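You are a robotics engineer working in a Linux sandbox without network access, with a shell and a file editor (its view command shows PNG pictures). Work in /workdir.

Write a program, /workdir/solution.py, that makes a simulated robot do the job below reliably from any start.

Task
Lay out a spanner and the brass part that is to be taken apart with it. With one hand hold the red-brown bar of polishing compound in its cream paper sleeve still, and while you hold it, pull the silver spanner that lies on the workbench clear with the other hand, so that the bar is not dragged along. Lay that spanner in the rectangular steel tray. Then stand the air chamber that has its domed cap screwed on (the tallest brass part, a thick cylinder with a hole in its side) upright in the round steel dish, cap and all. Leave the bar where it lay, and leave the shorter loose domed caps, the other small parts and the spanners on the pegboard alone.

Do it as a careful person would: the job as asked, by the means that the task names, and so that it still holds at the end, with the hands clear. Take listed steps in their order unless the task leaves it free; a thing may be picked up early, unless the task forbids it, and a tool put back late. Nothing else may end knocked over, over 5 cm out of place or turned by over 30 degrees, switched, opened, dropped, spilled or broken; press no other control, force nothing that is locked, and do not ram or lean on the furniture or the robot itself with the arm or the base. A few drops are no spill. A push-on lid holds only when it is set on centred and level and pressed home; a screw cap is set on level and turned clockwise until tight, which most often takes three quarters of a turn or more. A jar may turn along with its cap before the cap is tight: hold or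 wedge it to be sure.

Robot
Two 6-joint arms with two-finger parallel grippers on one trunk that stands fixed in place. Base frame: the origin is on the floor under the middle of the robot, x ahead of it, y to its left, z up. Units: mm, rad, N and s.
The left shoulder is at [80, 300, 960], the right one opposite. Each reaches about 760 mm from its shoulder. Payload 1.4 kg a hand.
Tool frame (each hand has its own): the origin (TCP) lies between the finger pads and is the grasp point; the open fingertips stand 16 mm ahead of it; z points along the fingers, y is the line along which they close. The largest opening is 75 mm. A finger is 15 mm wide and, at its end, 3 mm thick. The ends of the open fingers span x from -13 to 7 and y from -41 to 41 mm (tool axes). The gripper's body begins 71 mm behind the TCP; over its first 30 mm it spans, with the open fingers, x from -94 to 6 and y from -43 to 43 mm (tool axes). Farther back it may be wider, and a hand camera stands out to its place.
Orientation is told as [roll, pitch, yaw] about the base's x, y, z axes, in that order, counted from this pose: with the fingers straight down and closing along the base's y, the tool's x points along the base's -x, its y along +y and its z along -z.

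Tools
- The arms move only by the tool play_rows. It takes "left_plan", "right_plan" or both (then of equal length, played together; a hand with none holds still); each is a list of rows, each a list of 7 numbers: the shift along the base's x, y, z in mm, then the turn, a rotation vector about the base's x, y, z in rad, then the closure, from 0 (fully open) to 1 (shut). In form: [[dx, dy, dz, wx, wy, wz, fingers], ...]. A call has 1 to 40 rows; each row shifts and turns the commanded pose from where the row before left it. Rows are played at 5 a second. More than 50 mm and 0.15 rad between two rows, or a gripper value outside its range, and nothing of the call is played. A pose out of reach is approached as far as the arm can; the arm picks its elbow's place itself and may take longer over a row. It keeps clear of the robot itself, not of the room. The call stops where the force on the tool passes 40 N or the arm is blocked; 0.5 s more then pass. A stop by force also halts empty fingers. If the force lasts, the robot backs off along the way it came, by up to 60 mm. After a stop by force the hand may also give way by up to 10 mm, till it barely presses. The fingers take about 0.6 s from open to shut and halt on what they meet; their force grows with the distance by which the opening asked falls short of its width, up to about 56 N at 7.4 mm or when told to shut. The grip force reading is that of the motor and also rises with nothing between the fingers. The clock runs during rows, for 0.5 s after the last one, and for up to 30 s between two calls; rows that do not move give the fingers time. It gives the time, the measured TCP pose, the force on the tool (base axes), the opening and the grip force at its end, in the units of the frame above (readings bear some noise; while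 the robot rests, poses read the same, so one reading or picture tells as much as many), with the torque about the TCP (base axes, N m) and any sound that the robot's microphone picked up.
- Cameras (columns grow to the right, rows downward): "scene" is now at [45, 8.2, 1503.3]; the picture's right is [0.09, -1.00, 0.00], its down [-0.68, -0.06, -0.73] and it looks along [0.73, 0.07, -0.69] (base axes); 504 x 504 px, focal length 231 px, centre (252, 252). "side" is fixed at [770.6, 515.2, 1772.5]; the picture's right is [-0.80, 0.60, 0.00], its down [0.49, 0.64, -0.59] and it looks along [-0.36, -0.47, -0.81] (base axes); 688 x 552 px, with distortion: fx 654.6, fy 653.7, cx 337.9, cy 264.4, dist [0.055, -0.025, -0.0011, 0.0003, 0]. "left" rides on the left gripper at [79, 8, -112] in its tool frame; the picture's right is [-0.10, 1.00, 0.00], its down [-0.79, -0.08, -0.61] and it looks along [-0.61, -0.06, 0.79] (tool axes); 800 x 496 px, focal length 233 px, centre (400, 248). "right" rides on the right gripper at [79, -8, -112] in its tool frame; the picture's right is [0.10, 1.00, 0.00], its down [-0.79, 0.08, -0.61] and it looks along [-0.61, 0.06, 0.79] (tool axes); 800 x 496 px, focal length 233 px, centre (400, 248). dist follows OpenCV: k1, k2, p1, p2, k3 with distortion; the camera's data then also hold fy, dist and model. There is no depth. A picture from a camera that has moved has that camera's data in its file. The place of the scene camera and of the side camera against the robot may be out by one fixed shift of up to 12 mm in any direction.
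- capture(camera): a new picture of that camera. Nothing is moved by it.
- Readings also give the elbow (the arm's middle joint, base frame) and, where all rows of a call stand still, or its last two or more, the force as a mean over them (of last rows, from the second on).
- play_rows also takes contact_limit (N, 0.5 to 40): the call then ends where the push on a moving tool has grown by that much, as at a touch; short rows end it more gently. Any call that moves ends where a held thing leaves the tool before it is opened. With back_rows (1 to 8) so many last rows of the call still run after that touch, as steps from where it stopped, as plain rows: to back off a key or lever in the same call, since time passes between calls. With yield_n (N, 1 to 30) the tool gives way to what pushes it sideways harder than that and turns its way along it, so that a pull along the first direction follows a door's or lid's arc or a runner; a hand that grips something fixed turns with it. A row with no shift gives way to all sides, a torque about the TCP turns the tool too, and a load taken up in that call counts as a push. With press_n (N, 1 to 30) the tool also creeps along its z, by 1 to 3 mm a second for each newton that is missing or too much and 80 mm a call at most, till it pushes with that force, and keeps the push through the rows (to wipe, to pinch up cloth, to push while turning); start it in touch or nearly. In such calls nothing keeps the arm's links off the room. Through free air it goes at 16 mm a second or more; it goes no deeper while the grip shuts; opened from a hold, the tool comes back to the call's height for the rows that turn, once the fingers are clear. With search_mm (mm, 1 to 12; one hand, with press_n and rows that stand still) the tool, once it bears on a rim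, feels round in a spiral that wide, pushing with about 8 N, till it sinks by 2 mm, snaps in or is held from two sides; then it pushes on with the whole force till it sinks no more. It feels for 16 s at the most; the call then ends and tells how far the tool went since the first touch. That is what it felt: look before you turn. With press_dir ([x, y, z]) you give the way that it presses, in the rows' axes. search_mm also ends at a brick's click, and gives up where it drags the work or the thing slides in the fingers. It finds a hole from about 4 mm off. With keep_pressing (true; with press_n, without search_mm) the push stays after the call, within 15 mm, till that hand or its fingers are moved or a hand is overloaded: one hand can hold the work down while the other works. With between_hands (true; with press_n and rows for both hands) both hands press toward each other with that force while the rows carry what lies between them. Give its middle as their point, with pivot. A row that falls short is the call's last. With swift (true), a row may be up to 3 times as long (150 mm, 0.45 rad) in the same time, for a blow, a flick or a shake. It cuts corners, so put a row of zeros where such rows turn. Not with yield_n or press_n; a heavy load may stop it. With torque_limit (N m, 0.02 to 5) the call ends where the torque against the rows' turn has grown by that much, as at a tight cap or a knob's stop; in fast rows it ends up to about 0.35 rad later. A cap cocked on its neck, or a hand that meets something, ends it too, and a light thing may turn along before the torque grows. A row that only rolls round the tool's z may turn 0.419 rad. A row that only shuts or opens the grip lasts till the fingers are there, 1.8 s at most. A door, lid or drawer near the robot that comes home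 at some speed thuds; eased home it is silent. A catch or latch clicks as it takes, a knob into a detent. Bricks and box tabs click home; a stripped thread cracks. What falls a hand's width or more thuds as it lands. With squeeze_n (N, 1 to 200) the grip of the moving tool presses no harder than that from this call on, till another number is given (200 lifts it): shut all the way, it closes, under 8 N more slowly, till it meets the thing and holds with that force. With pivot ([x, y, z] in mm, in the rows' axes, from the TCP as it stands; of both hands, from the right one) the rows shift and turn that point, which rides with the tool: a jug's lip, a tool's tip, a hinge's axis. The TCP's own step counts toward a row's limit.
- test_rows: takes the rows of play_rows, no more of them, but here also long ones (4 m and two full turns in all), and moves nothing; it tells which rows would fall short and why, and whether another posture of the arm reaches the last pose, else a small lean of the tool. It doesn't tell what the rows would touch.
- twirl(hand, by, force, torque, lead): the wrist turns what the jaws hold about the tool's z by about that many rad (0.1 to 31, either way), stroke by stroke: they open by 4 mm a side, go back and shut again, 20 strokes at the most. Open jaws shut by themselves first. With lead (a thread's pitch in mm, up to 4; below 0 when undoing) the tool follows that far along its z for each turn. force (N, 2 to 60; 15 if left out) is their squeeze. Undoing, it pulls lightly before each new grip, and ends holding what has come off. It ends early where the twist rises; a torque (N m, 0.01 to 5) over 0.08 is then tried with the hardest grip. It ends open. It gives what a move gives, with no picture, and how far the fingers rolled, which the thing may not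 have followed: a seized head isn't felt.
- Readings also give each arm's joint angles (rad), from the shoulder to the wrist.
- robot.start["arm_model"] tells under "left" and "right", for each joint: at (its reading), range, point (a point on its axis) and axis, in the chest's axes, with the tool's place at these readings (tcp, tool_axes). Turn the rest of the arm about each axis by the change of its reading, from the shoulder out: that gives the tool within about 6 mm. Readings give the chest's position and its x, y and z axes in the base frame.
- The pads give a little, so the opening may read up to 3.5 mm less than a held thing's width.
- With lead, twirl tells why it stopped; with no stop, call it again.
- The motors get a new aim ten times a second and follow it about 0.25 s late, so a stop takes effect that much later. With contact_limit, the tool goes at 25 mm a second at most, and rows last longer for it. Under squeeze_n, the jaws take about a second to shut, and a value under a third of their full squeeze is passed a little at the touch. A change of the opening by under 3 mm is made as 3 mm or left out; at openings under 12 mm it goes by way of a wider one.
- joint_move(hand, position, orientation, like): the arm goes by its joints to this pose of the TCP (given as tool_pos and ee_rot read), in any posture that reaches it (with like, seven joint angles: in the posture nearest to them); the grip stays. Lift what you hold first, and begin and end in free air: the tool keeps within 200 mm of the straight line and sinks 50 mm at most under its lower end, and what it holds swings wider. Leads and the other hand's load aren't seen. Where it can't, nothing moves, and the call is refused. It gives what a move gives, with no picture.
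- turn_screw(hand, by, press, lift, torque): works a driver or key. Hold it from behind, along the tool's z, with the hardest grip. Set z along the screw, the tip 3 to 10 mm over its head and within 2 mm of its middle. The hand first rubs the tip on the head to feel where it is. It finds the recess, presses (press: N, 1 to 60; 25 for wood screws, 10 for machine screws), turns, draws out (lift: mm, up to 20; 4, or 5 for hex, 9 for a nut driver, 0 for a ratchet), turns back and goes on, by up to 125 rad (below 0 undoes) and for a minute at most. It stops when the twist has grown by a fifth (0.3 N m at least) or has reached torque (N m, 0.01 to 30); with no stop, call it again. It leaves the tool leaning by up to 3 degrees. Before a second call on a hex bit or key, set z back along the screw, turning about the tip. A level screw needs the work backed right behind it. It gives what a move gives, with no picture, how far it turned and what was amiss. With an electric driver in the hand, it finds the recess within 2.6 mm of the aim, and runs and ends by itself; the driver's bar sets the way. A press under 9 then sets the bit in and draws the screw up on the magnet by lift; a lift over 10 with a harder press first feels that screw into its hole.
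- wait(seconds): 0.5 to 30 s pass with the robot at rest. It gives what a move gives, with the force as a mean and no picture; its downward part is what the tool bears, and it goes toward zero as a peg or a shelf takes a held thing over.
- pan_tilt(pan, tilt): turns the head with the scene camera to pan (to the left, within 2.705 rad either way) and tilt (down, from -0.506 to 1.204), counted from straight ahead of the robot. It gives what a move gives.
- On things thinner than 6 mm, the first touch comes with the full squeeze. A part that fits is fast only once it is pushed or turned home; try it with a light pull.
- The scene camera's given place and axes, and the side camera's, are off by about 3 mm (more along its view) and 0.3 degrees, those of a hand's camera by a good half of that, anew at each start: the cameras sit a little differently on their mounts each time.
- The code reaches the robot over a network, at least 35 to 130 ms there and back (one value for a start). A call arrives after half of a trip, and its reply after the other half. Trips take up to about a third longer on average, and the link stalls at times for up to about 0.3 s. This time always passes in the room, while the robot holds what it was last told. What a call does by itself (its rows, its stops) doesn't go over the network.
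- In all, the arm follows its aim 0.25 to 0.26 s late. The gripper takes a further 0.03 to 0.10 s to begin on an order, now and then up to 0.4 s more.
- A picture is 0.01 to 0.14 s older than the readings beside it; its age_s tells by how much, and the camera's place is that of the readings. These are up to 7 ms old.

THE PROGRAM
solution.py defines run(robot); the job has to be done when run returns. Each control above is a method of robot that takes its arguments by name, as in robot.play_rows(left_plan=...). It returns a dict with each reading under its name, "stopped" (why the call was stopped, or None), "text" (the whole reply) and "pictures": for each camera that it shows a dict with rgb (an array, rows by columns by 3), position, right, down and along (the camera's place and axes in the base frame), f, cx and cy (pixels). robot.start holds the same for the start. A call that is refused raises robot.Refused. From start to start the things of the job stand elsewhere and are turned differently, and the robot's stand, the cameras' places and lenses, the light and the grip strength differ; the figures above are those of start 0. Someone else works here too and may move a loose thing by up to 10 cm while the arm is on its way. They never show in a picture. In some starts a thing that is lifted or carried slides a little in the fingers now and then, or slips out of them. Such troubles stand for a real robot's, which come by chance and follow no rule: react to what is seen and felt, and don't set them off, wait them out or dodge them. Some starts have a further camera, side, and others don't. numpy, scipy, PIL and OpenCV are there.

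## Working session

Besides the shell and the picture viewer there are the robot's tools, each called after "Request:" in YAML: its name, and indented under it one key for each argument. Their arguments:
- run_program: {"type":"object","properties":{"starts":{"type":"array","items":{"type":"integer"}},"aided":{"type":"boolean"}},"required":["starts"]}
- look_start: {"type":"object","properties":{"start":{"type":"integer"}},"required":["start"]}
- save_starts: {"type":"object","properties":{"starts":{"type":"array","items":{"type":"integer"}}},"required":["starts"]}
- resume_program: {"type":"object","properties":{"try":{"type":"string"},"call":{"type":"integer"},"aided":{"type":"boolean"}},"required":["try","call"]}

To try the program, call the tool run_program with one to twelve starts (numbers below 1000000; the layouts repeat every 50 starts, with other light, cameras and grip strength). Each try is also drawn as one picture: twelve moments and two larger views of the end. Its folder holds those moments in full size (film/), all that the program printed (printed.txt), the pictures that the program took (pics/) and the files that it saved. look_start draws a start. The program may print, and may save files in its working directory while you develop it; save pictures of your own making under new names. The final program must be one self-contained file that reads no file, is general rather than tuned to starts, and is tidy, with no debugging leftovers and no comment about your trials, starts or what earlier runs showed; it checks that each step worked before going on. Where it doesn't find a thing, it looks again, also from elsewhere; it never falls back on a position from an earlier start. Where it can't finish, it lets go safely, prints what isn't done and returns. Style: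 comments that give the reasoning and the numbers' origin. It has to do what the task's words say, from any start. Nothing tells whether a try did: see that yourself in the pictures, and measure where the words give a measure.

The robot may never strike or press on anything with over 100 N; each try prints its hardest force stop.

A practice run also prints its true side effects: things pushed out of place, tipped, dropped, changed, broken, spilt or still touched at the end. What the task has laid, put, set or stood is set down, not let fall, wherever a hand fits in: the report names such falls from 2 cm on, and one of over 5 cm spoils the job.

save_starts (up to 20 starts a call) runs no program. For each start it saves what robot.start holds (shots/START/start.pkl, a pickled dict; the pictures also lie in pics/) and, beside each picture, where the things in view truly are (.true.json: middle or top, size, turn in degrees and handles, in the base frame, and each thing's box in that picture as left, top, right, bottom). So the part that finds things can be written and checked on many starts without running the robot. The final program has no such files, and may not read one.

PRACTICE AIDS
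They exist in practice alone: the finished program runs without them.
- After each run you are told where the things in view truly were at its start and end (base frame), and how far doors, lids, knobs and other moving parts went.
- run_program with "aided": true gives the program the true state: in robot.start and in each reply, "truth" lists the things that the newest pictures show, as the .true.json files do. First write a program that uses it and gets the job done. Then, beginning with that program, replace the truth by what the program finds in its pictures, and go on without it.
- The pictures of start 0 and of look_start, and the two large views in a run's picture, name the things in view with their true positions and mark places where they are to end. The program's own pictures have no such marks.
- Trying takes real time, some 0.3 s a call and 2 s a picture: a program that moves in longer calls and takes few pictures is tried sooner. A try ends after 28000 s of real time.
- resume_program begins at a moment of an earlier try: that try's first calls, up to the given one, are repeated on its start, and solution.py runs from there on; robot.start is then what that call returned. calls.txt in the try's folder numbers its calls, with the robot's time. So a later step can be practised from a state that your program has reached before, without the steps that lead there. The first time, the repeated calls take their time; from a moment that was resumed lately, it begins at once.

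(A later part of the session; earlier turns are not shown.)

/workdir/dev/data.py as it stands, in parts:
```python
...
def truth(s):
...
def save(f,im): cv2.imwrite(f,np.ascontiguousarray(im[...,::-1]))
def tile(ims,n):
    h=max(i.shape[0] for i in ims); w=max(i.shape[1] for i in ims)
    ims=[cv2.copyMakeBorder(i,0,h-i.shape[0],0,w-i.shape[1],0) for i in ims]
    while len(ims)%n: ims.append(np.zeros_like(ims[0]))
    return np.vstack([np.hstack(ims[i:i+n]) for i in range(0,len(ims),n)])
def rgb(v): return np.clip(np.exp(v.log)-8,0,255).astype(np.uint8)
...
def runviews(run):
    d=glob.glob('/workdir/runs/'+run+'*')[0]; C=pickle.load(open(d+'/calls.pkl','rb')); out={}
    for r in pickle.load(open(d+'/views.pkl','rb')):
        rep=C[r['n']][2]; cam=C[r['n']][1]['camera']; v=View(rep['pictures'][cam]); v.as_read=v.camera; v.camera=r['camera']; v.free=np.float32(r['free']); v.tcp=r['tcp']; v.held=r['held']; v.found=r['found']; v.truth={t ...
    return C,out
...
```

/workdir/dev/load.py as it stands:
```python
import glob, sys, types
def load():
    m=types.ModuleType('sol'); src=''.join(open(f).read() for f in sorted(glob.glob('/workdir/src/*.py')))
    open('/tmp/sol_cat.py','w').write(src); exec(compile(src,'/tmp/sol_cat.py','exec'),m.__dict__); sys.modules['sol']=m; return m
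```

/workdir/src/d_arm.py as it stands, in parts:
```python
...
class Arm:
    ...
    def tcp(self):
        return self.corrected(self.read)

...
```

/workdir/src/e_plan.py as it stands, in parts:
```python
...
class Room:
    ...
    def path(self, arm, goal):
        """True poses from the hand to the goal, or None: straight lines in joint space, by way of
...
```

```bash
cd /workdir && cat dev/tail.py dev/data.py dev/build.sh dev/vs.py dev/t_plan.py
```

```text
# ======================= dev only =======================
import pickle as _pk, time as _tm, traceback as _tb, sys as _sys
np.set_printoptions(precision=1, suppress=True, linewidth=200)
_LOG = open('log.txt', 'w', buffering=1); _CALLS = []; _N = [0]; _T0 = _tm.time()
def dbg(*a): print(*a, file=_LOG)
_NAMES = {'bar':'bar of polishing compound','spanner':'13 mm spanner','tray':'steel parts tray','dish':'steel parts dish','chamber':'air chamber'}
class _Rec:
    def __init__(s, r): s.r = r; s.start = r.start; s.Refused = r.Refused; _CALLS.append(('start', {}, r.start)); s.truth = {}
    def __getattr__(s, n):
        f = getattr(s.r, n)
        def g(**k):
            r = f(**k); _CALLS.append((n, k, r))
            for t in r.get('truth') or []: s.truth[t['name']] = t
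            if n == 'play_rows':
                h = 'left' if 'left_plan' in k else 'right'; rows = np.array(k[h+'_plan'])
                ex = {a: b for a, b in r.items() if 'hand' in a}
                dbg('   #%d %s n%d d%s %s-> %s F%s op%.1f g%.0f %s %s' % (len(_CALLS)-1, h[0], len(rows), rows[:, :3].sum(0), {a: b for a, b in k.items() if 'plan' not in a} or '', np.array(r[h+'_tool_pos']), np.array(r[h+'_force']), r[h+'_opening'], r[h+'_grasp_force'], r['stopped'] or '', ex or ''))
            return r
        return g
def _wrap(cls, name, after=None):
    f = getattr(cls, name)
    def g(self, *a, **k):
        d = ' '.join(getattr(x, 'hand', None) or (str(place(x)) if isinstance(x, np.ndarray) and x.shape == (4, 4) else str(x)[:20]) for x in a)
        if not after: dbg('%4.0fs' % (_tm.time()-_T0), name, d)
        r = f(self, *a, **k)
        if after: after(self, a, r)
        return r
    setattr(cls, name, g)
_VIEWS = []
def _after_view(job, a, v):
    arm = a[0]; v.n = len(_CALLS)-1; v.held = (arm.load, arm.tcp @ arm.seat) if arm.load else None; v.tcp = arm.tcp; _VIEWS.append(v); v.found = []
    s = ''
    if arm.load:
        T = v.held[1]; s = ' load %s tilt%s score %.2f seat %s' % (place(T), np.degrees(T[2, :2]), getattr(v, 'seat_score', 0), place(arm.seat))
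        t = _JOB[0].truth.get(_NAMES[arm.load])
        if t: s += ' true %s y%.0f t%.0f' % (np.array(t['centre']), t['yaw'], t['tilt'])
    dbg('  view #%d %s match %.2f shift %s spin %s' % (v.n, arm.hand, v.match, arm.shift, np.degrees(arm.spin)) + s)
_wrap(Job, 'hand_view', _after_view)
def _after_look(job, a, r):
    name = a[1]; v = _VIEWS[-1]; T = job.things[name]; v.found.append((SHAPES[name], T)); t = _JOB[0].truth.get(_NAMES.get(name))
    dbg('  look %s %s %.1f edge %.2f col %.2f' % (name, place(T), np.degrees(np.arctan2(T[1, 0], T[0, 0])), likeness(SHAPES[name], [v], T[None], .25)[0], colour_fit(SHAPES[name], [v], T[None])[0]), 'true %s %.0f' % (np.array(t['centre']), t['yaw']) if t else '')
_wrap(Job, 'look', _after_look)
_wrap(Arm, 'descend', lambda j, a, r: dbg('  descended to %+.1f (until %d), off line %.1f' % (r, a[2], apart(j.tcp, moved(a[0], r*a[1]))[0])))
for _n in DEV_WRAP: _wrap(Job, _n)
_search = search
def search(shape, views, *a, **k):
    r = _search(shape, views, *a, **k); f = r[0] if isinstance(r, list) else r
    name = [n for n in SHAPES if SHAPES[n] is shape or getattr(shape, 'like', None) is SHAPES[n]]; name = name[0] if name else '?'
    t = _JOB[0].truth.get(_NAMES.get(name)); tr = ''
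    if t: tr = 'true %s %.0f t%.0f' % (np.array(t['centre']), t['yaw'], t['tilt'])
    dbg('  found %s %s %.1f score %.2f %s' % (name, place(f[0]), np.degrees(np.arctan2(f[0][1, 0], f[0][0, 0])), f[1], tr))
    for v in views:
        if hasattr(v, 'found'): v.found.append((shape, f[0]))
    return r
_JOB = [None]; _run = run
def _draw(v):
    im = np.clip(np.exp(v.log)-8, 0, 255).astype(np.uint8)
    im[cv2.morphologyEx(np.uint8(v.free), cv2.MORPH_GRADIENT, disc(1)) > 0] = (0, 0, 255)
    for shape, T in v.found + ([(SHAPES[v.held[0]], v.held[1])] if v.held else []):
        P, _, f = shape.contour(T[None], place(v.camera), 1)
        for u in v.project(P[0][f[0]])+.5:
            if 0 <= u[0] < im.shape[1] and 0 <= u[1] < im.shape[0]: im[int(u[1]), int(u[0])] = (255, 0, 255)
    cv2.putText(im, '#%d' % v.n, (5, 25), 0, .8, (255, 255, 0), 2)
    cv2.imwrite('v%03d.png' % v.n, np.ascontiguousarray(im[..., ::-1]))
def run(robot):
    _JOB[0] = _Rec(robot)
    try: _run(_JOB[0])
    except Exception:
        dbg(_tb.format_exc()[-700:]); print(_tb.format_exc()[-100:])
    for v in _VIEWS: _draw(v)
    _pk.dump(_CALLS, open('calls.pkl', 'wb'))
    _pk.dump([dict(n=v.n, camera=v.camera, free=np.uint8(v.free), tcp=v.tcp, held=v.held, found=[T for _, T in v.found]) for v in _VIEWS], open('views.pkl', 'wb'))
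    dbg('done %.0fs' % (_tm.time()-_T0))
import sys,time,pickle,json; sys.path.insert(0,'/workdir/dev')
from load import load; load()
from sol import *
np.set_printoptions(precision=2,suppress=True,linewidth=190)
N={'bar':'bar of polishing compound','spanner':'13 mm spanner','tray':'steel parts tray','dish':'steel parts dish','chamber':'air chamber'}
def truth(s):
    T={}
    for c in ('scene','left','right','side'):
        try:
            for t in json.load(open(f'/workdir/shots/{s%50}/pics/000_{c}.true.json'))['things']: T.setdefault(t['name'],t)
        except FileNotFoundError: pass
    out={}
    for n,k in N.items():
        t=T.get(k) or T.get({'tray':'parts tray','dish':'dish'}.get(n)); c=t.get('centre') or t['top']
        out[n]=pose((c[0],c[1],BENCH),about(UP,np.radians(t['yaw'])))
    return out
def save(f,im): cv2.imwrite(f,np.ascontiguousarray(im[...,::-1]))
def tile(ims,n):
    h=max(i.shape[0] for i in ims); w=max(i.shape[1] for i in ims)
    ims=[cv2.copyMakeBorder(i,0,h-i.shape[0],0,w-i.shape[1],0) for i in ims]
    while len(ims)%n: ims.append(np.zeros_like(ims[0]))
    return np.vstack([np.hstack(ims[i:i+n]) for i in range(0,len(ims),n)])
def rgb(v): return np.clip(np.exp(v.log)-8,0,255).astype(np.uint8)
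def draw(im,v,shape,T,col=(255,0,255),k=1):
    P,_,f=shape.contour(T[None],place(v.camera),1)
    for u in (v.project(P[0][f[0]])+.5)*k:
        if 0<=u[0]<im.shape[1] and 0<=u[1]<im.shape[0]: im[int(u[1]),int(u[0])]=col
def views(s):
    L=pickle.load(open(f'/workdir/runs/005_start{s}/log.pkl','rb'))
    v0=View(L[0]); v0.tag='scene'; M=BenchMap(v0); out=[v0]
    for c in L[2:]:
        v=View(c); v.tag=c['tag']; v.cam=c['cam']; m=np.ones(v.free.shape,np.uint8)
        cv2.fillPoly(m,[np.array([[335,200],[350,200],[350,330],[455,330],[455,200],[475,200],[600,320],[530,496],[280,496],[200,330]])],0); v.free*=m
        v.fix,v.match=M.register(v,np.array(c['read'][c['cam']+'_tool_pos'])); out.append(v)
    return M,out
import glob
def runviews(run):
    d=glob.glob('/workdir/runs/'+run+'*')[0]; C=pickle.load(open(d+'/calls.pkl','rb')); out={}
    for r in pickle.load(open(d+'/views.pkl','rb')):
        rep=C[r['n']][2]; cam=C[r['n']][1]['camera']; v=View(rep['pictures'][cam]); v.as_read=v.camera; v.camera=r['camera']; v.free=np.float32(r['free']); v.tcp=r['tcp']; v.held=r['held']; v.found=r['found']; v.truth={t['name']:t for t in rep.get('truth') or []}; v.cam=cam; v.n=r['n']; out[r['n']]=v
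    return C,out
def crop(v,shape,Ts,k=3,pad=25,cols=((255,0,255),(0,255,0),(0,255,255))):
    im=cv2.resize((255*(rgb(v)/255.)**.7).astype(np.uint8),None,fx=k,fy=k,interpolation=cv2.INTER_CUBIC)
    for T,c in zip(Ts,cols):
        P,_,f=shape.contour(T[None],place(v.camera),1)
        for u in (v.project(P[0][f[0]])+.5)*k: cv2.circle(im,(int(u[0]),int(u[1])),1,c,-1)
    uv=v.project(apply(Ts[0],shape.solid)); a=np.maximum(uv.min(0)-pad,0).astype(int)*k; b=(uv.max(0)+pad).astype(int)*k
    return im[a[1]:b[1],a[0]:b[0]]
#!/bin/bash
# build.sh [final]
cd /workdir
cat src/*.py > solution.py
if [ "$1" != final ]; then
  echo "DEV_WRAP = [n for n in 'survey travel take let_go hold_bar release_bar lift put pull_clear recover find is_home set_aside'.split() if hasattr(Job, n)]" >> solution.py
  cat dev/tail.py >> solution.py
  [ -n "$1" ] && cat "$1" >> solution.py
fi
python -m py_compile solution.py && echo built $(wc -l < solution.py) lines
# vs.py run [numbers...] : tile views
import sys,glob,cv2,numpy as np
d=glob.glob('/workdir/runs/'+sys.argv[1]+'*')[0]
fs=[d+'/v%03d.png'%int(n) for n in sys.argv[2:]] or sorted(glob.glob(d+'/v*.png'))
ims=[cv2.imread(f) for f in fs]; n=2 if len(ims)<=6 else 3
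if n==3: ims=[cv2.resize(i,None,fx=.66,fy=.66,interpolation=cv2.INTER_AREA) for i in ims]
n=min(n,len(ims))
while len(ims)%n: ims.append(ims[0]*0)
cv2.imwrite('/tmp/o.png',np.vstack([np.hstack(ims[i:i+n]) for i in range(0,len(ims),n)]))
import sys; sys.path.insert(0,'dev')
from data import *
import multiprocessing as mp
class R:
    start={h+k:v for h,s in HANDS.items() for k,v in (('_tool_pos',[190,570*s,1040]),('_ee_rot',[0,-.2,1.13*s]),('_opening',75))}
def truth2(s):
    try: return truth(s)
    except Exception: return pickle.load(open('/tmp/t4.pkl','rb'))
def desc(name,i):
    G=GRIPS[name].poses[i]; e=Rotation.from_matrix(axes(G)@DOWN).as_euler('ZXY',degrees=True)
    return 'u%3.0f z%2.0f yaw%4.0f t%3.0f p%3.0f'%((G@[-3,0,12,1])[0]+0.01,G[2,3],e[0],e[1],-e[2])
def mkroom(T):
    arms=[Arm(R,h) for h in HANDS]; room=Room(arms); room.things=T; room.front_edge=T['chamber'][0,3]-190
    return arms,room
def job(s):
    arms,room=mkroom(truth(s)); t=time.time()
    c,h,hold,pull=room.share_out()
    o=f'{s:2d} {c:5.1f} '
    if h:
        p=room.other(h); d=room.bringing(p,'spanner',alone=True)[pull]
        o+=h.hand[0]+' bar '+desc('bar',hold)+' | sp '+desc('spanner',pull)+' direct %.1f'%d
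    o+=' %.1fs'%(time.time()-t); t=time.time()
    cs=room.bringing(arms[0],'chamber'); o+=' | ch %.1f '%cs.min()+desc('chamber',cs.argmin())+' %.1fs'%(time.time()-t)
    return o
if __name__=='__main__':
  with mp.Pool(2) as p:
    for o in p.imap(job,range(30)): print(o,flush=True)
```

View /workdir/start0/pics/000_scene.png

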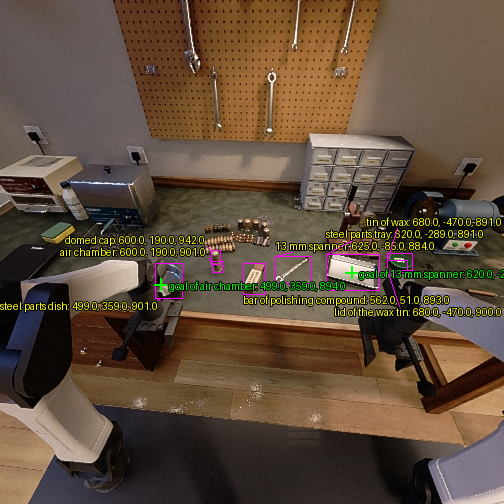

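```bash
cd /workdir && export OMP_NUM_THREADS=1 OPENBLAS_NUM_THREADS=1 && grep -v '^   #' runs/008_start13/log.txt | cut -c1-230; cat dev/load.py
```

```text
   0s survey 
  view #9 left match 0.86 shift [ 1.1 -2.   7.5] spin [ 0.2 -1.1  2.2]
  view #10 right match 0.77 shift [-0.  -8.8 -6.4] spin [-1.1  3.2  0.7]
  found bar [542.3  62.7 880. ] 4.3 score 0.61 true [537.  67. 893.] 4 t0
  found spanner [618.5 -96.2 880. ] 29.6 score 0.38 true [611. -91. 884.] 28 t1
  found tray [ 609.8 -268.9  880. ] 122.7 score 0.56 true [ 607. -264.  891.] 123 t0
  found dish [531.2 276.4 880. ] 0.0 score 0.35 true [524. 279. 901.] 95 t0
  found chamber [657.4 187.  880. ] 0.0 score 0.27 true [650. 190. 901.] -90 t0
  26s hold_bar 
  27s take left bar 382
  32s travel left [516.9  60.8 965.1]
  view #13 left match 0.73 shift [ 1.8 -7.5  5.4] spin [ 0.4 -1.6  2. ]
  look bar [540.9  62.7 880. ] 4.8 edge 0.63 col 1.00 true [537.  67. 893.] 4
  descended to +22.3 (until 24), off line 0.1
  view #17 left match 0.57 shift [ 1.1 -8.5  6.1] spin [ 0.4 -1.7  1.9]
  look bar [542.1  63.3 880. ] 4.8 edge 0.54 col 0.87 true [537.  67. 893.] 4
  descended to -1.4 (until 0), off line 1.2
  46s take right spanner 1438
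  48s travel right [ 593.4 -110.4  948.4]
  view #25 right match 0.68 shift [  6.1 -13.6 -12.3] spin [-1.4  3.6  0.5]
  look spanner [619.2 -95.1 880. ] 28.1 edge 0.32 col 0.89 true [611. -91. 884.] 28
  descended to +20.8 (until 24), off line 1.7
  view #29 right match 0.57 shift [  4.5 -12.3 -12.7] spin [-1.6  3.5 -0.1]
  look spanner [618.6 -93.9 880. ] 27.2 edge 0.30 col 0.77 true [611. -91. 884.] 28
  descended to -3.0 (until -12), off line 0.7
  71s pull_clear right
  view #39 right match 0.45 shift [  3.2  -5.7 -13.1] spin [-1.5  3.3 -0.4] load [ 536.6 -163.7  925.9] tilt[-1.1  0.3] score 0.39 seat [-1.2  4.4 22.9] true [ 523. -169.  933.] y28 t2
  81s put right
  81s travel right [ 594.  -265.4  950.8]
  view #41 right match 0.83 shift [  0.8  -5.9 -10.6] spin [-1.4  3.8  0.8] load [ 606.7 -266.4  946.1] tilt[ 1.7 -0.8] score 0.46 seat [-2.   4.  23.4] true [ 593. -257.  950.] y-26 t1
  look tray [ 611.2 -269.1  880. ] 122.4 edge 0.74 col 0.97 true [ 607. -264.  891.] 123
  descended to +28.7 (until 30), off line 0.8
  view #45 right match 0.81 shift [  0.5  -6.1 -10. ] spin [-1.4  3.7  0.8] load [ 616.8 -270.8  913.6] tilt[3.4 0.2] score 0.55 seat [-6.6  4.7 26.6] true [ 598. -259.  917.] y-27 t2
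  look tray [ 611.2 -269.3  880. ] 122.4 edge 0.73 col 0.82 true [ 607. -264.  891.] 123
  descended to +6.9 (until -15), off line 2.9
  view #55 right match 0.77 shift [ 0.7 -5.8 -8.7] spin [-1.3  3.5  0.6] load [ 623.7 -273.5  893.4] tilt[3.5 0.7] score 0.44 seat [-15.3   4.8  32.1] true [ 595. -257.  897.] y-27 t7
  look tray [ 611.3 -268.8  880. ] 122.4 edge 0.68 col 0.82 true [ 607. -264.  891.] 123
 112s let_go right spanner
  view #59 right match 0.85 shift [ 0.8 -8.4 -9.7] spin [-1.4  3.7  0.5]
 121s travel right [ 430. -300. 1100.]
 124s release_bar 
 124s let_go left bar
 128s travel left [ 430.  300. 1100.]
 130s take left chamber 454
 131s travel left [622.2 207.3 988.5]
  view #67 left match 0.79 shift [ 1.2 -2.3  5.1] spin [-0.2 -0.1  2.4]
  look chamber [658.8 185.1 880. ] 0.0 edge 0.50 col 0.61 true [650. 190. 901.] -90
  descended to +24.5 (until 24), off line 1.7
  view #73 left match 0.31 shift [ 1.2 -2.3  5.1] spin [-0.2 -0.1  2.4]
  look chamber [666.7 179.1 880. ] 0.0 edge 0.31 col 0.42 true [650. 190. 901.] -90
  descended to -1.5 (until 0), off line 0.7
 150s lift left
 156s put left
 156s travel left [529.  277.7 980.9]
  view #85 left match 0.68 shift [ 0.5 -1.5  4.5] spin [-0.3  0.1  2. ] load [529.6 276.6 967.9] tilt[-5.9  3.4] score 0.19 seat [20.9 -0.2 15.8] true [516. 284. 990.] y-89 t1
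  look dish [530.  274.5 880. ] 0.0 edge 0.45 col 0.77 true [524. 279. 901.] 95
  descended to +39.4 (until 40), off line 0.7
  view #90 left match 0.50 shift [-8.  -0.8  7. ] spin [-0.4  0.2  1.4] load [519.5 275.8 935.4] tilt[-3.4  1. ] score 0.16 seat [22.3  0.2 14.5] true [513. 283. 955.] y-90 t8
  look dish [524.9 277.3 880. ] 0.0 edge 0.49 col 0.44 true [524. 279. 901.] 95
  descended to +4.9 (until -15), off line 2.5
  view #97 left match 0.48 shift [-13.7  -4.8   7.5] spin [-0.8  0.3  1.2] load [524.1 273.9 885.5] tilt[ 2.7 -0.6] score 0.25 seat [34.1  2.  22. ] true [520. 284. 918.] y-90 t12
  found dish [652.8 359.3 880. ] 0.0 score 0.04 true [524. 279. 901.] 95 t0
  look dish [652.8 359.3 880. ] 0.0 edge 0.12 col 0.31 true [524. 279. 901.] 95
 181s let_go left chamber
  view #101 left match 0.63 shift [-6.   2.9  7.7] spin [-0.7  0.4  1.1]
 188s travel left [ 430.  300. 1100.]
  view #103 left match 0.84 shift [ 0.8 -2.   7.5] spin [ 0.2 -1.1  2.3]
done 191s
import glob, sys, types
def load():
    m=types.ModuleType('sol'); src=''.join(open(f).read() for f in sorted(glob.glob('/workdir/src/*.py')))
    open('/tmp/sol_cat.py','w').write(src); exec(compile(src,'/tmp/sol_cat.py','exec'),m.__dict__); sys.modules['sol']=m; return m
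```

```bash
cd /workdir && export OMP_NUM_THREADS=1 OPENBLAS_NUM_THREADS=1 && python dev/vs.py 008_start13 && python -c "
import json
for t in json.load(open('shots/13/pics/000_scene.true.json'))['things']: print(t)
"
```

```text
{'name': 'bar of polishing compound', 'centre': [537.0, 67.0, 893.0], 'size': [120.0, 36.0, 26.0], 'yaw': 4.0, 'tilt': 0, 'foot_top_z': [880.0, 906.0], 'box': [238, 280, 249, 310]}
{'name': '13 mm spanner', 'centre': [611.0, -91.0, 884.0], 'size': [174.0, 30.0, 9.0], 'yaw': 28.0, 'tilt': 1, 'foot_top_z': [878.0, 889.0], 'handles': [[612.0, -91.0, 884.0]], 'box': [271, 269, 298, 299]}
{'name': 'parts tray', 'top': [607.0, -264.0, 884.0], 'size': [156.0, 101.0], 'yaw': 123.0}
{'name': 'air chamber', 'centre': [650.0, 190.0, 901.0], 'size': [30.0, 30.0, 42.0], 'yaw': -90.0, 'tilt': 0, 'foot_top_z': [880.0, 922.0], 'box': [212, 266, 221, 276]}
{'name': 'dish', 'top': [524.0, 279.0, 894.0], 'size': [94.0, 94.0], 'yaw': 95.0}
{'name': 'steel parts tray', 'centre': [607.0, -264.0, 891.0], 'size': [170.0, 115.0, 22.0], 'yaw': 123.0, 'tilt': 0, 'foot_top_z': [880.0, 902.0], 'box': [304, 267, 353, 302]}
{'name': 'steel parts dish', 'centre': [524.0, 279.0, 901.0], 'size': [150.0, 146.0, 42.0], 'yaw': 95.0, 'tilt': 0, 'foot_top_z': [880.0, 922.0], 'box': [165, 275, 206, 309]}
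{'name': 'domed cap', 'centre': [650.0, 190.0, 942.0], 'size': [28.0, 28.0, 50.0], 'yaw': -90.0, 'tilt': 0, 'foot_top_z': [917.0, 967.0], 'box': [212, 257, 219, 269]}
{'name': 'tin of wax', 'centre': [730.0, -470.0, 891.0], 'size': [72.0, 72.0, 22.0], 'yaw': -90.0, 'tilt': 0, 'foot_top_z': [880.0, 902.0]}
{'name': 'lid of the wax tin', 'centre': [730.0, -470.0, 900.0], 'size': [80.0, 78.0, 11.0], 'yaw': -90.0, 'tilt': 0, 'foot_top_z': [894.0, 905.0]}
{'name': 'vent button', 'centre': [770.0, -335.0, 912.0], 'handles': [[770.0, -335.0, 917.0]], 'moves': 'slides', 'axis': [0.0, 0.0, -1.0], 'now': -0.0, 'shut_open': [0.0, 4.0]}
{'name': 'sealing pad', 'centre': [790.0, -280.0, 983.0], 'moves': 'slides', 'axis': [0.0, 0.0, 1.0], 'now': -0.0, 'shut_open': [0.0, 13.0]}
{'name': 'hand pump', 'centre': [780.0, -380.0, 1003.0], 'handles': [[780.0, -380.0, 1015.0]], 'moves': 'slides', 'axis': [0.0, 0.0, -1.0], 'now': -0.0, 'shut_open': [0.0, 40.0], 'box': [348, 233, 357, 245]}
{'name': 'clamp ram', 'centre': [790.0, -280.0, 1050.0], 'moves': 'slides', 'axis': [0.0, 0.0, -1.0], 'now': 0.0, 'shut_open': [0.0, 32.0], 'box': [327, 215, 335, 235]}
{'name': 'threaded pipe nipple', 'centre': [738.0, 248.0, 886.0], 'size': [12.0, 13.0, 44.0], 'yaw': -77.0, 'tilt': 90, 'foot_top_z': [880.0, 893.0]}
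{'name': 'threaded pipe nipple', 'centre': [743.0, 236.0, 886.0], 'size': [12.0, 13.0, 44.0], 'yaw': -77.0, 'tilt': 90, 'foot_top_z': [880.0, 893.0]}
```

View /tmp/o.png

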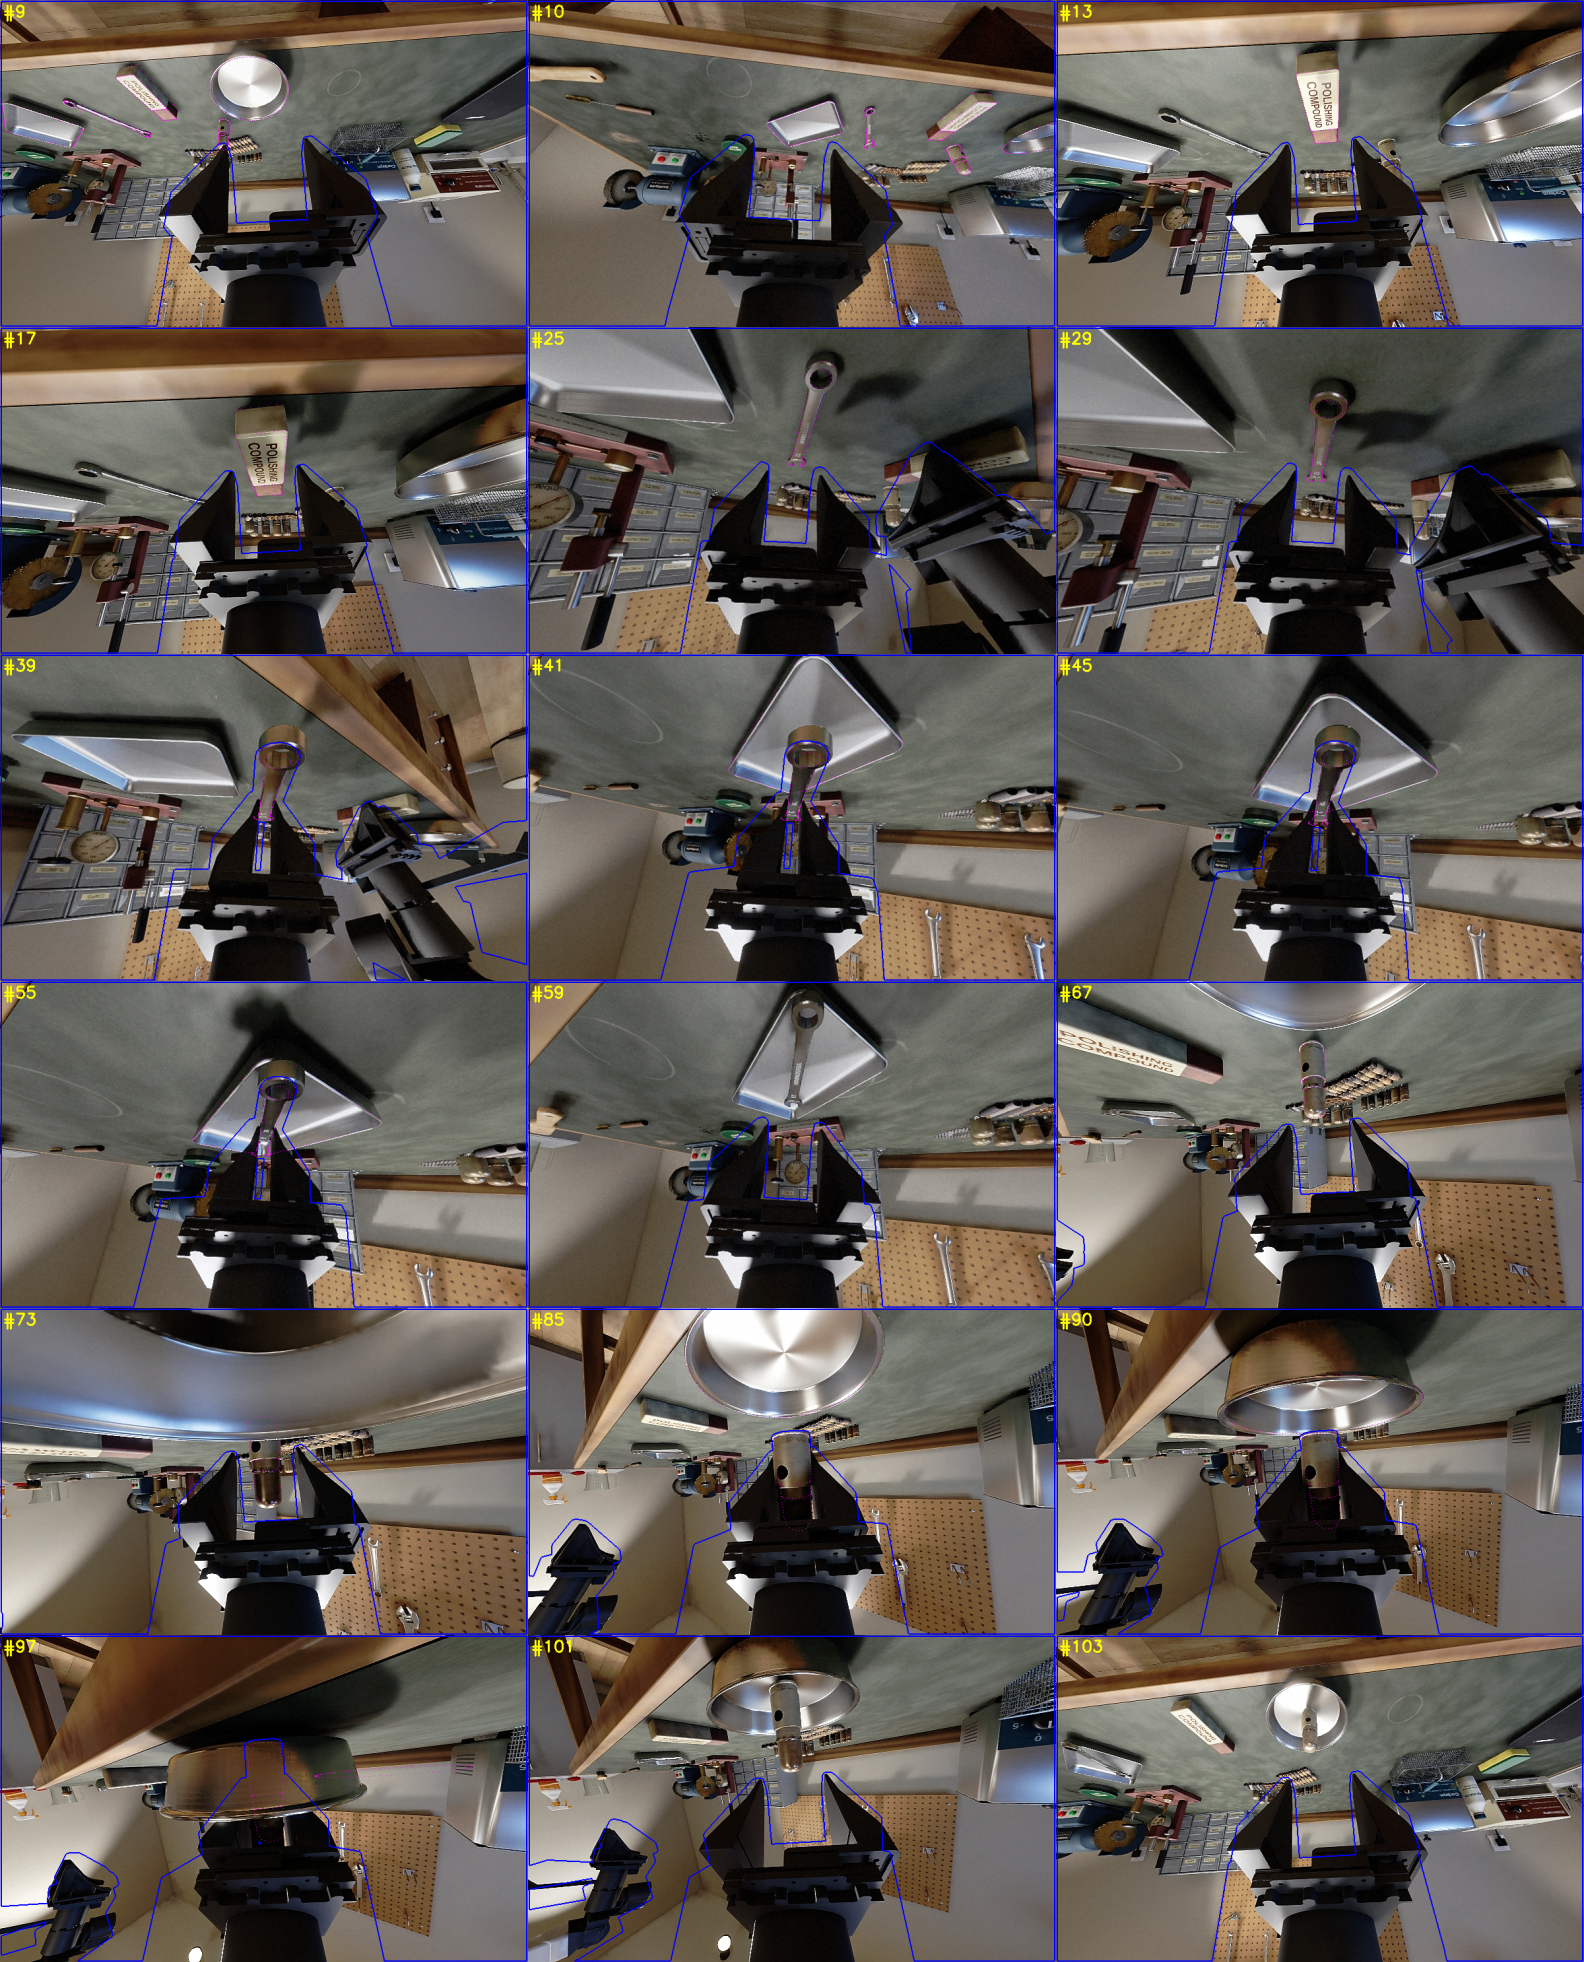

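```bash
cd /workdir && export OMP_NUM_THREADS=1 OPENBLAS_NUM_THREADS=1 && cat > /tmp/a.py <<'E'
import sys; sys.path.insert(0,'dev')
from data import *
ims=[]
for run in ('008_start13','008_start3','008_start6','008_start20','008_start25','007_start1'):
    C,V=runviews(run)
    for n,v in V.items():
        if v.held and v.held[0]=='chamber':
            t=v.truth.get('air chamber'); t2=v.truth.get('domed cap')
            print(run,n,t and (t['centre'],t['tilt']),t2 and t2['centre'],'pitch %.0f'%np.degrees(np.arccos(-v.tcp[2,2])))
            im=(255*(rgb(v)/255.)**.5).astype(np.uint8)[120:340,310:490]
            im=cv2.resize(im,None,fx=1.6,fy=1.6,interpolation=cv2.INTER_CUBIC)
            cv2.putText(im,'%s %d t%s'%(run[9:],n,t and t['tilt']),(2,20),0,.7,(255,255,0),2)
            ims.append(im)
save('/tmp/o.png',tile(ims,6))
E
python /tmp/a.py
```

```text
008_start13 85 ([516.0, 284.0, 990.0], 1) [515.0, 284.0, 1031.0] pitch 51
008_start13 90 ([513.0, 283.0, 955.0], 8) [508.0, 286.0, 995.0] pitch 58
008_start13 97 ([520.0, 284.0, 918.0], 12) [512.0, 287.0, 958.0] pitch 62
008_start3 78 ([550.0, 395.0, 994.0], 2) [549.0, 395.0, 1035.0] pitch 41
008_start3 82 ([550.0, 388.0, 952.0], 3) [547.0, 388.0, 993.0] pitch 43
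008_start3 89 ([549.0, 387.0, 915.0], 2) [547.0, 387.0, 957.0] pitch 42
008_start6 79 ([474.0, 360.0, 972.0], 2) [475.0, 361.0, 1013.0] pitch 38
008_start6 82 ([469.0, 358.0, 955.0], 3) [467.0, 357.0, 996.0] pitch 43
008_start6 88 ([485.0, 354.0, 915.0], 2) [487.0, 354.0, 957.0] pitch 47
008_start20 78 ([525.0, 362.0, 975.0], 1) [525.0, 363.0, 1016.0] pitch 40
008_start20 82 ([523.0, 364.0, 955.0], 5) [521.0, 361.0, 996.0] pitch 42
008_start20 90 ([528.0, 356.0, 916.0], 5) [524.0, 355.0, 957.0] pitch 44
008_start25 79 ([474.0, 415.0, 981.0], 4) [471.0, 416.0, 1022.0] pitch 32
008_start25 84 ([467.0, 427.0, 951.0], 8) [472.0, 427.0, 992.0] pitch 20
008_start25 91 ([469.0, 423.0, 917.0], 7) [474.0, 423.0, 957.0] pitch 20
007_start1 83 ([446.0, 409.0, 982.0], 2) [447.0, 410.0, 1023.0] pitch 30
007_start1 88 ([428.0, 423.0, 959.0], 4) [425.0, 423.0, 1000.0] pitch 34
```

View /tmp/o.png

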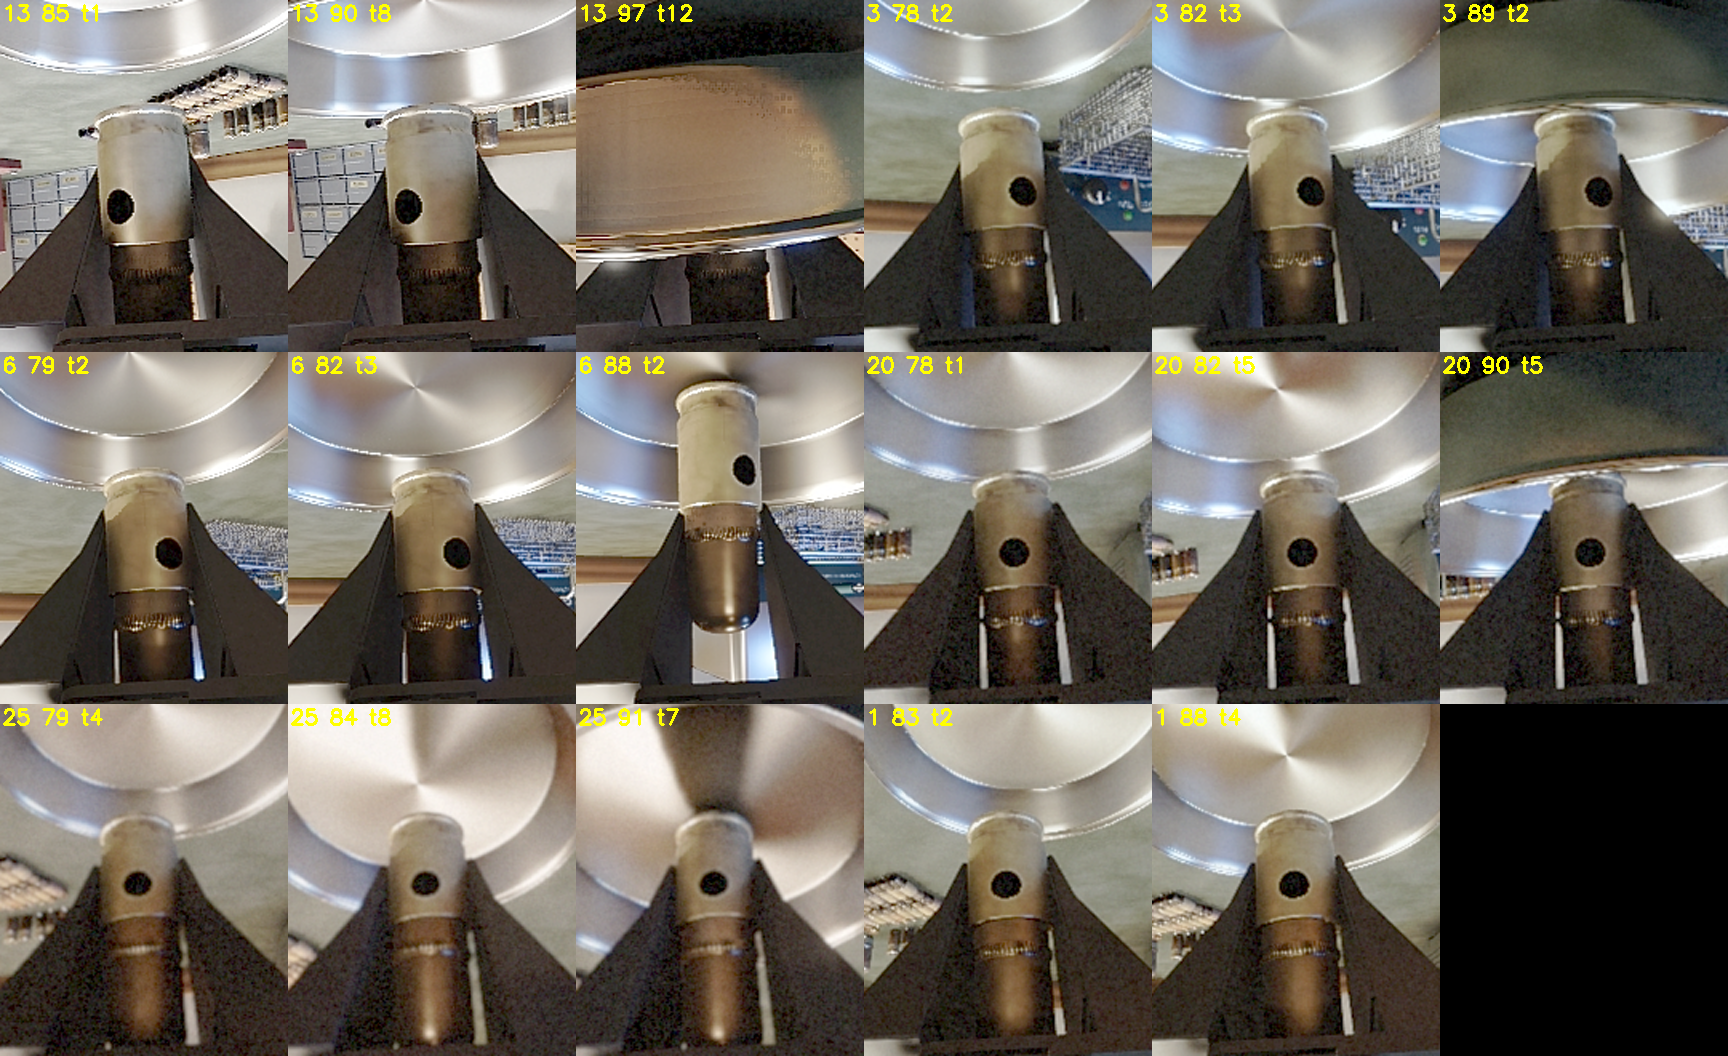

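```bash
cd /workdir && export OMP_NUM_THREADS=1 OPENBLAS_NUM_THREADS=1 && cat > /tmp/a.py <<'E'
import sys; sys.path.insert(0,'dev')
from data import *
ims=[]
for run in ('008_start13','008_start3','008_start6','008_start20','008_start25','007_start1'):
    C,V=runviews(run)
    k=0
    for n,v in V.items():
        if v.held and v.held[0]=='spanner':
            k+=1
            t=v.truth.get('13 mm spanner'); 
            print(run,n,t and (t['centre'],t['tilt']),'pitch %.0f'%np.degrees(np.arccos(-v.tcp[2,2])))
            if k not in (1,3): continue
            im=(255*(rgb(v)/255.)**.6).astype(np.uint8)[10:290,340:480]
            im=cv2.resize(im,None,fx=2,fy=2,interpolation=cv2.INTER_CUBIC)
            cv2.putText(im,'%s %d t%s'%(run[9:],n,t and t['tilt']),(2,20),0,.7,(255,255,0),2)
            ims.append(im)
save('/tmp/o.png',tile(ims,6))
E
python /tmp/a.py; grep -A14 'put left' runs/008_start6/log.txt | tail -16 | cut -c1-200
```

```text
008_start13 39 ([523.0, -169.0, 933.0], 2) pitch 39
008_start13 41 ([593.0, -257.0, 950.0], 1) pitch 41
008_start13 45 ([598.0, -259.0, 917.0], 2) pitch 39
008_start13 55 ([595.0, -257.0, 897.0], 7) pitch 36
008_start3 38 ([463.0, -167.0, 924.0], 1) pitch 15
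008_start3 40 ([428.0, -313.0, 946.0], 1) pitch 15
008_start3 43 ([425.0, -314.0, 915.0], 1) pitch 16
008_start3 51 ([426.0, -312.0, 888.0], 1) pitch 18
008_start6 36 ([511.0, -259.0, 925.0], 1) pitch 31
008_start6 38 ([450.0, -322.0, 940.0], 2) pitch 30
008_start6 45 ([447.0, -333.0, 916.0], 1) pitch 31
008_start6 54 ([449.0, -334.0, 888.0], 1) pitch 32
008_start20 38 ([573.0, -213.0, 926.0], 2) pitch 31
008_start20 40 ([461.0, -363.0, 932.0], 1) pitch 33
008_start20 44 ([458.0, -366.0, 917.0], 2) pitch 31
008_start20 53 ([463.0, -367.0, 888.0], 1) pitch 33
008_start25 38 ([573.0, -146.0, 925.0], 4) pitch 37
008_start25 40 ([544.0, -225.0, 953.0], 2) pitch 42
008_start25 45 ([539.0, -231.0, 915.0], 2) pitch 41
008_start25 53 ([538.0, -232.0, 888.0], 1) pitch 38
007_start1 38 ([522.0, -217.0, 943.0], 1) pitch 17
007_start1 43 ([526.0, -235.0, 930.0], 12) pitch 29
 140s put left
 140s travel left [471.  353.7 981.4]
   #78 l n10 d[-124.8  169.5   24.6] -> [475.9 362.  972.5] F[ 7.7 -2.   0.7] op29.8 g23  
  view #79 left match 0.82 shift [-4.1 -4.7  3.9] spin [-1.1 -1.3  2.5] load [473.1 357.2 952.9] tilt[-3.6 -2.2] score 0.29 seat [13.7 -0.5 19.1] true [474. 360. 972.] y-90 t2
  look dish [469.8 353.1 880. ] 0.0 edge 0.57 col 0.42 true [473. 355. 901.] -123
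   #80 l n2 d[-3.8 -4.   0. ] -> [471.3 359.4 972.3] F[5.1 1.5 0.6] op29.8 g22  
   #81 l n3 d[ -0.1  -2.4 -18.8] -> [470.6 358.1 954.7] F[ 3.   0.6 -0.4] op29.8 g23  
  descended to +41.2 (until 40), off line 1.2
  view #82 left match 0.73 shift [-5.7 -2.5  3.8] spin [-1.5 -1.3  2.5] load [467.7 356.  935.6] tilt[-0.2 -0.3] score 0.29 seat [13.7 -0.8 18.7] true [469. 358. 955.] y-90 t3
  look dish [472.8 351.9 880. ] 0.0 edge 0.50 col 0.58 true [473. 355. 901.] -123
   #83 l n2 d[ 4.  -3.4  0. ] -> [471.7 354.5 955.3] F[-1.3  1.5 -0.7] op29.8 g23  
   #84 l n2 d[ 3.1 -0.5  0. ] -> [475.  354.4 956. ] F[-4.   1.3 -2.6] op29.8 g23  
   #85 l n4 d[  0.6  -0.5 -20. ] -> [482.4 354.3 946. ] F[0.  1.6 1.1] op28.8 g17  
   #86 l n3 d[ -6.8  -0.4 -16.4] -> [486.9 356.3 944.8] F[ 2.7 -0.1  6.3] op28.5 g22  
   #87 l n3 d[-11.3  -2.4 -15.8] -> [486.7 355.4 944.1] F[-0.9 -0.5  8.3] op28.5 g22  
```

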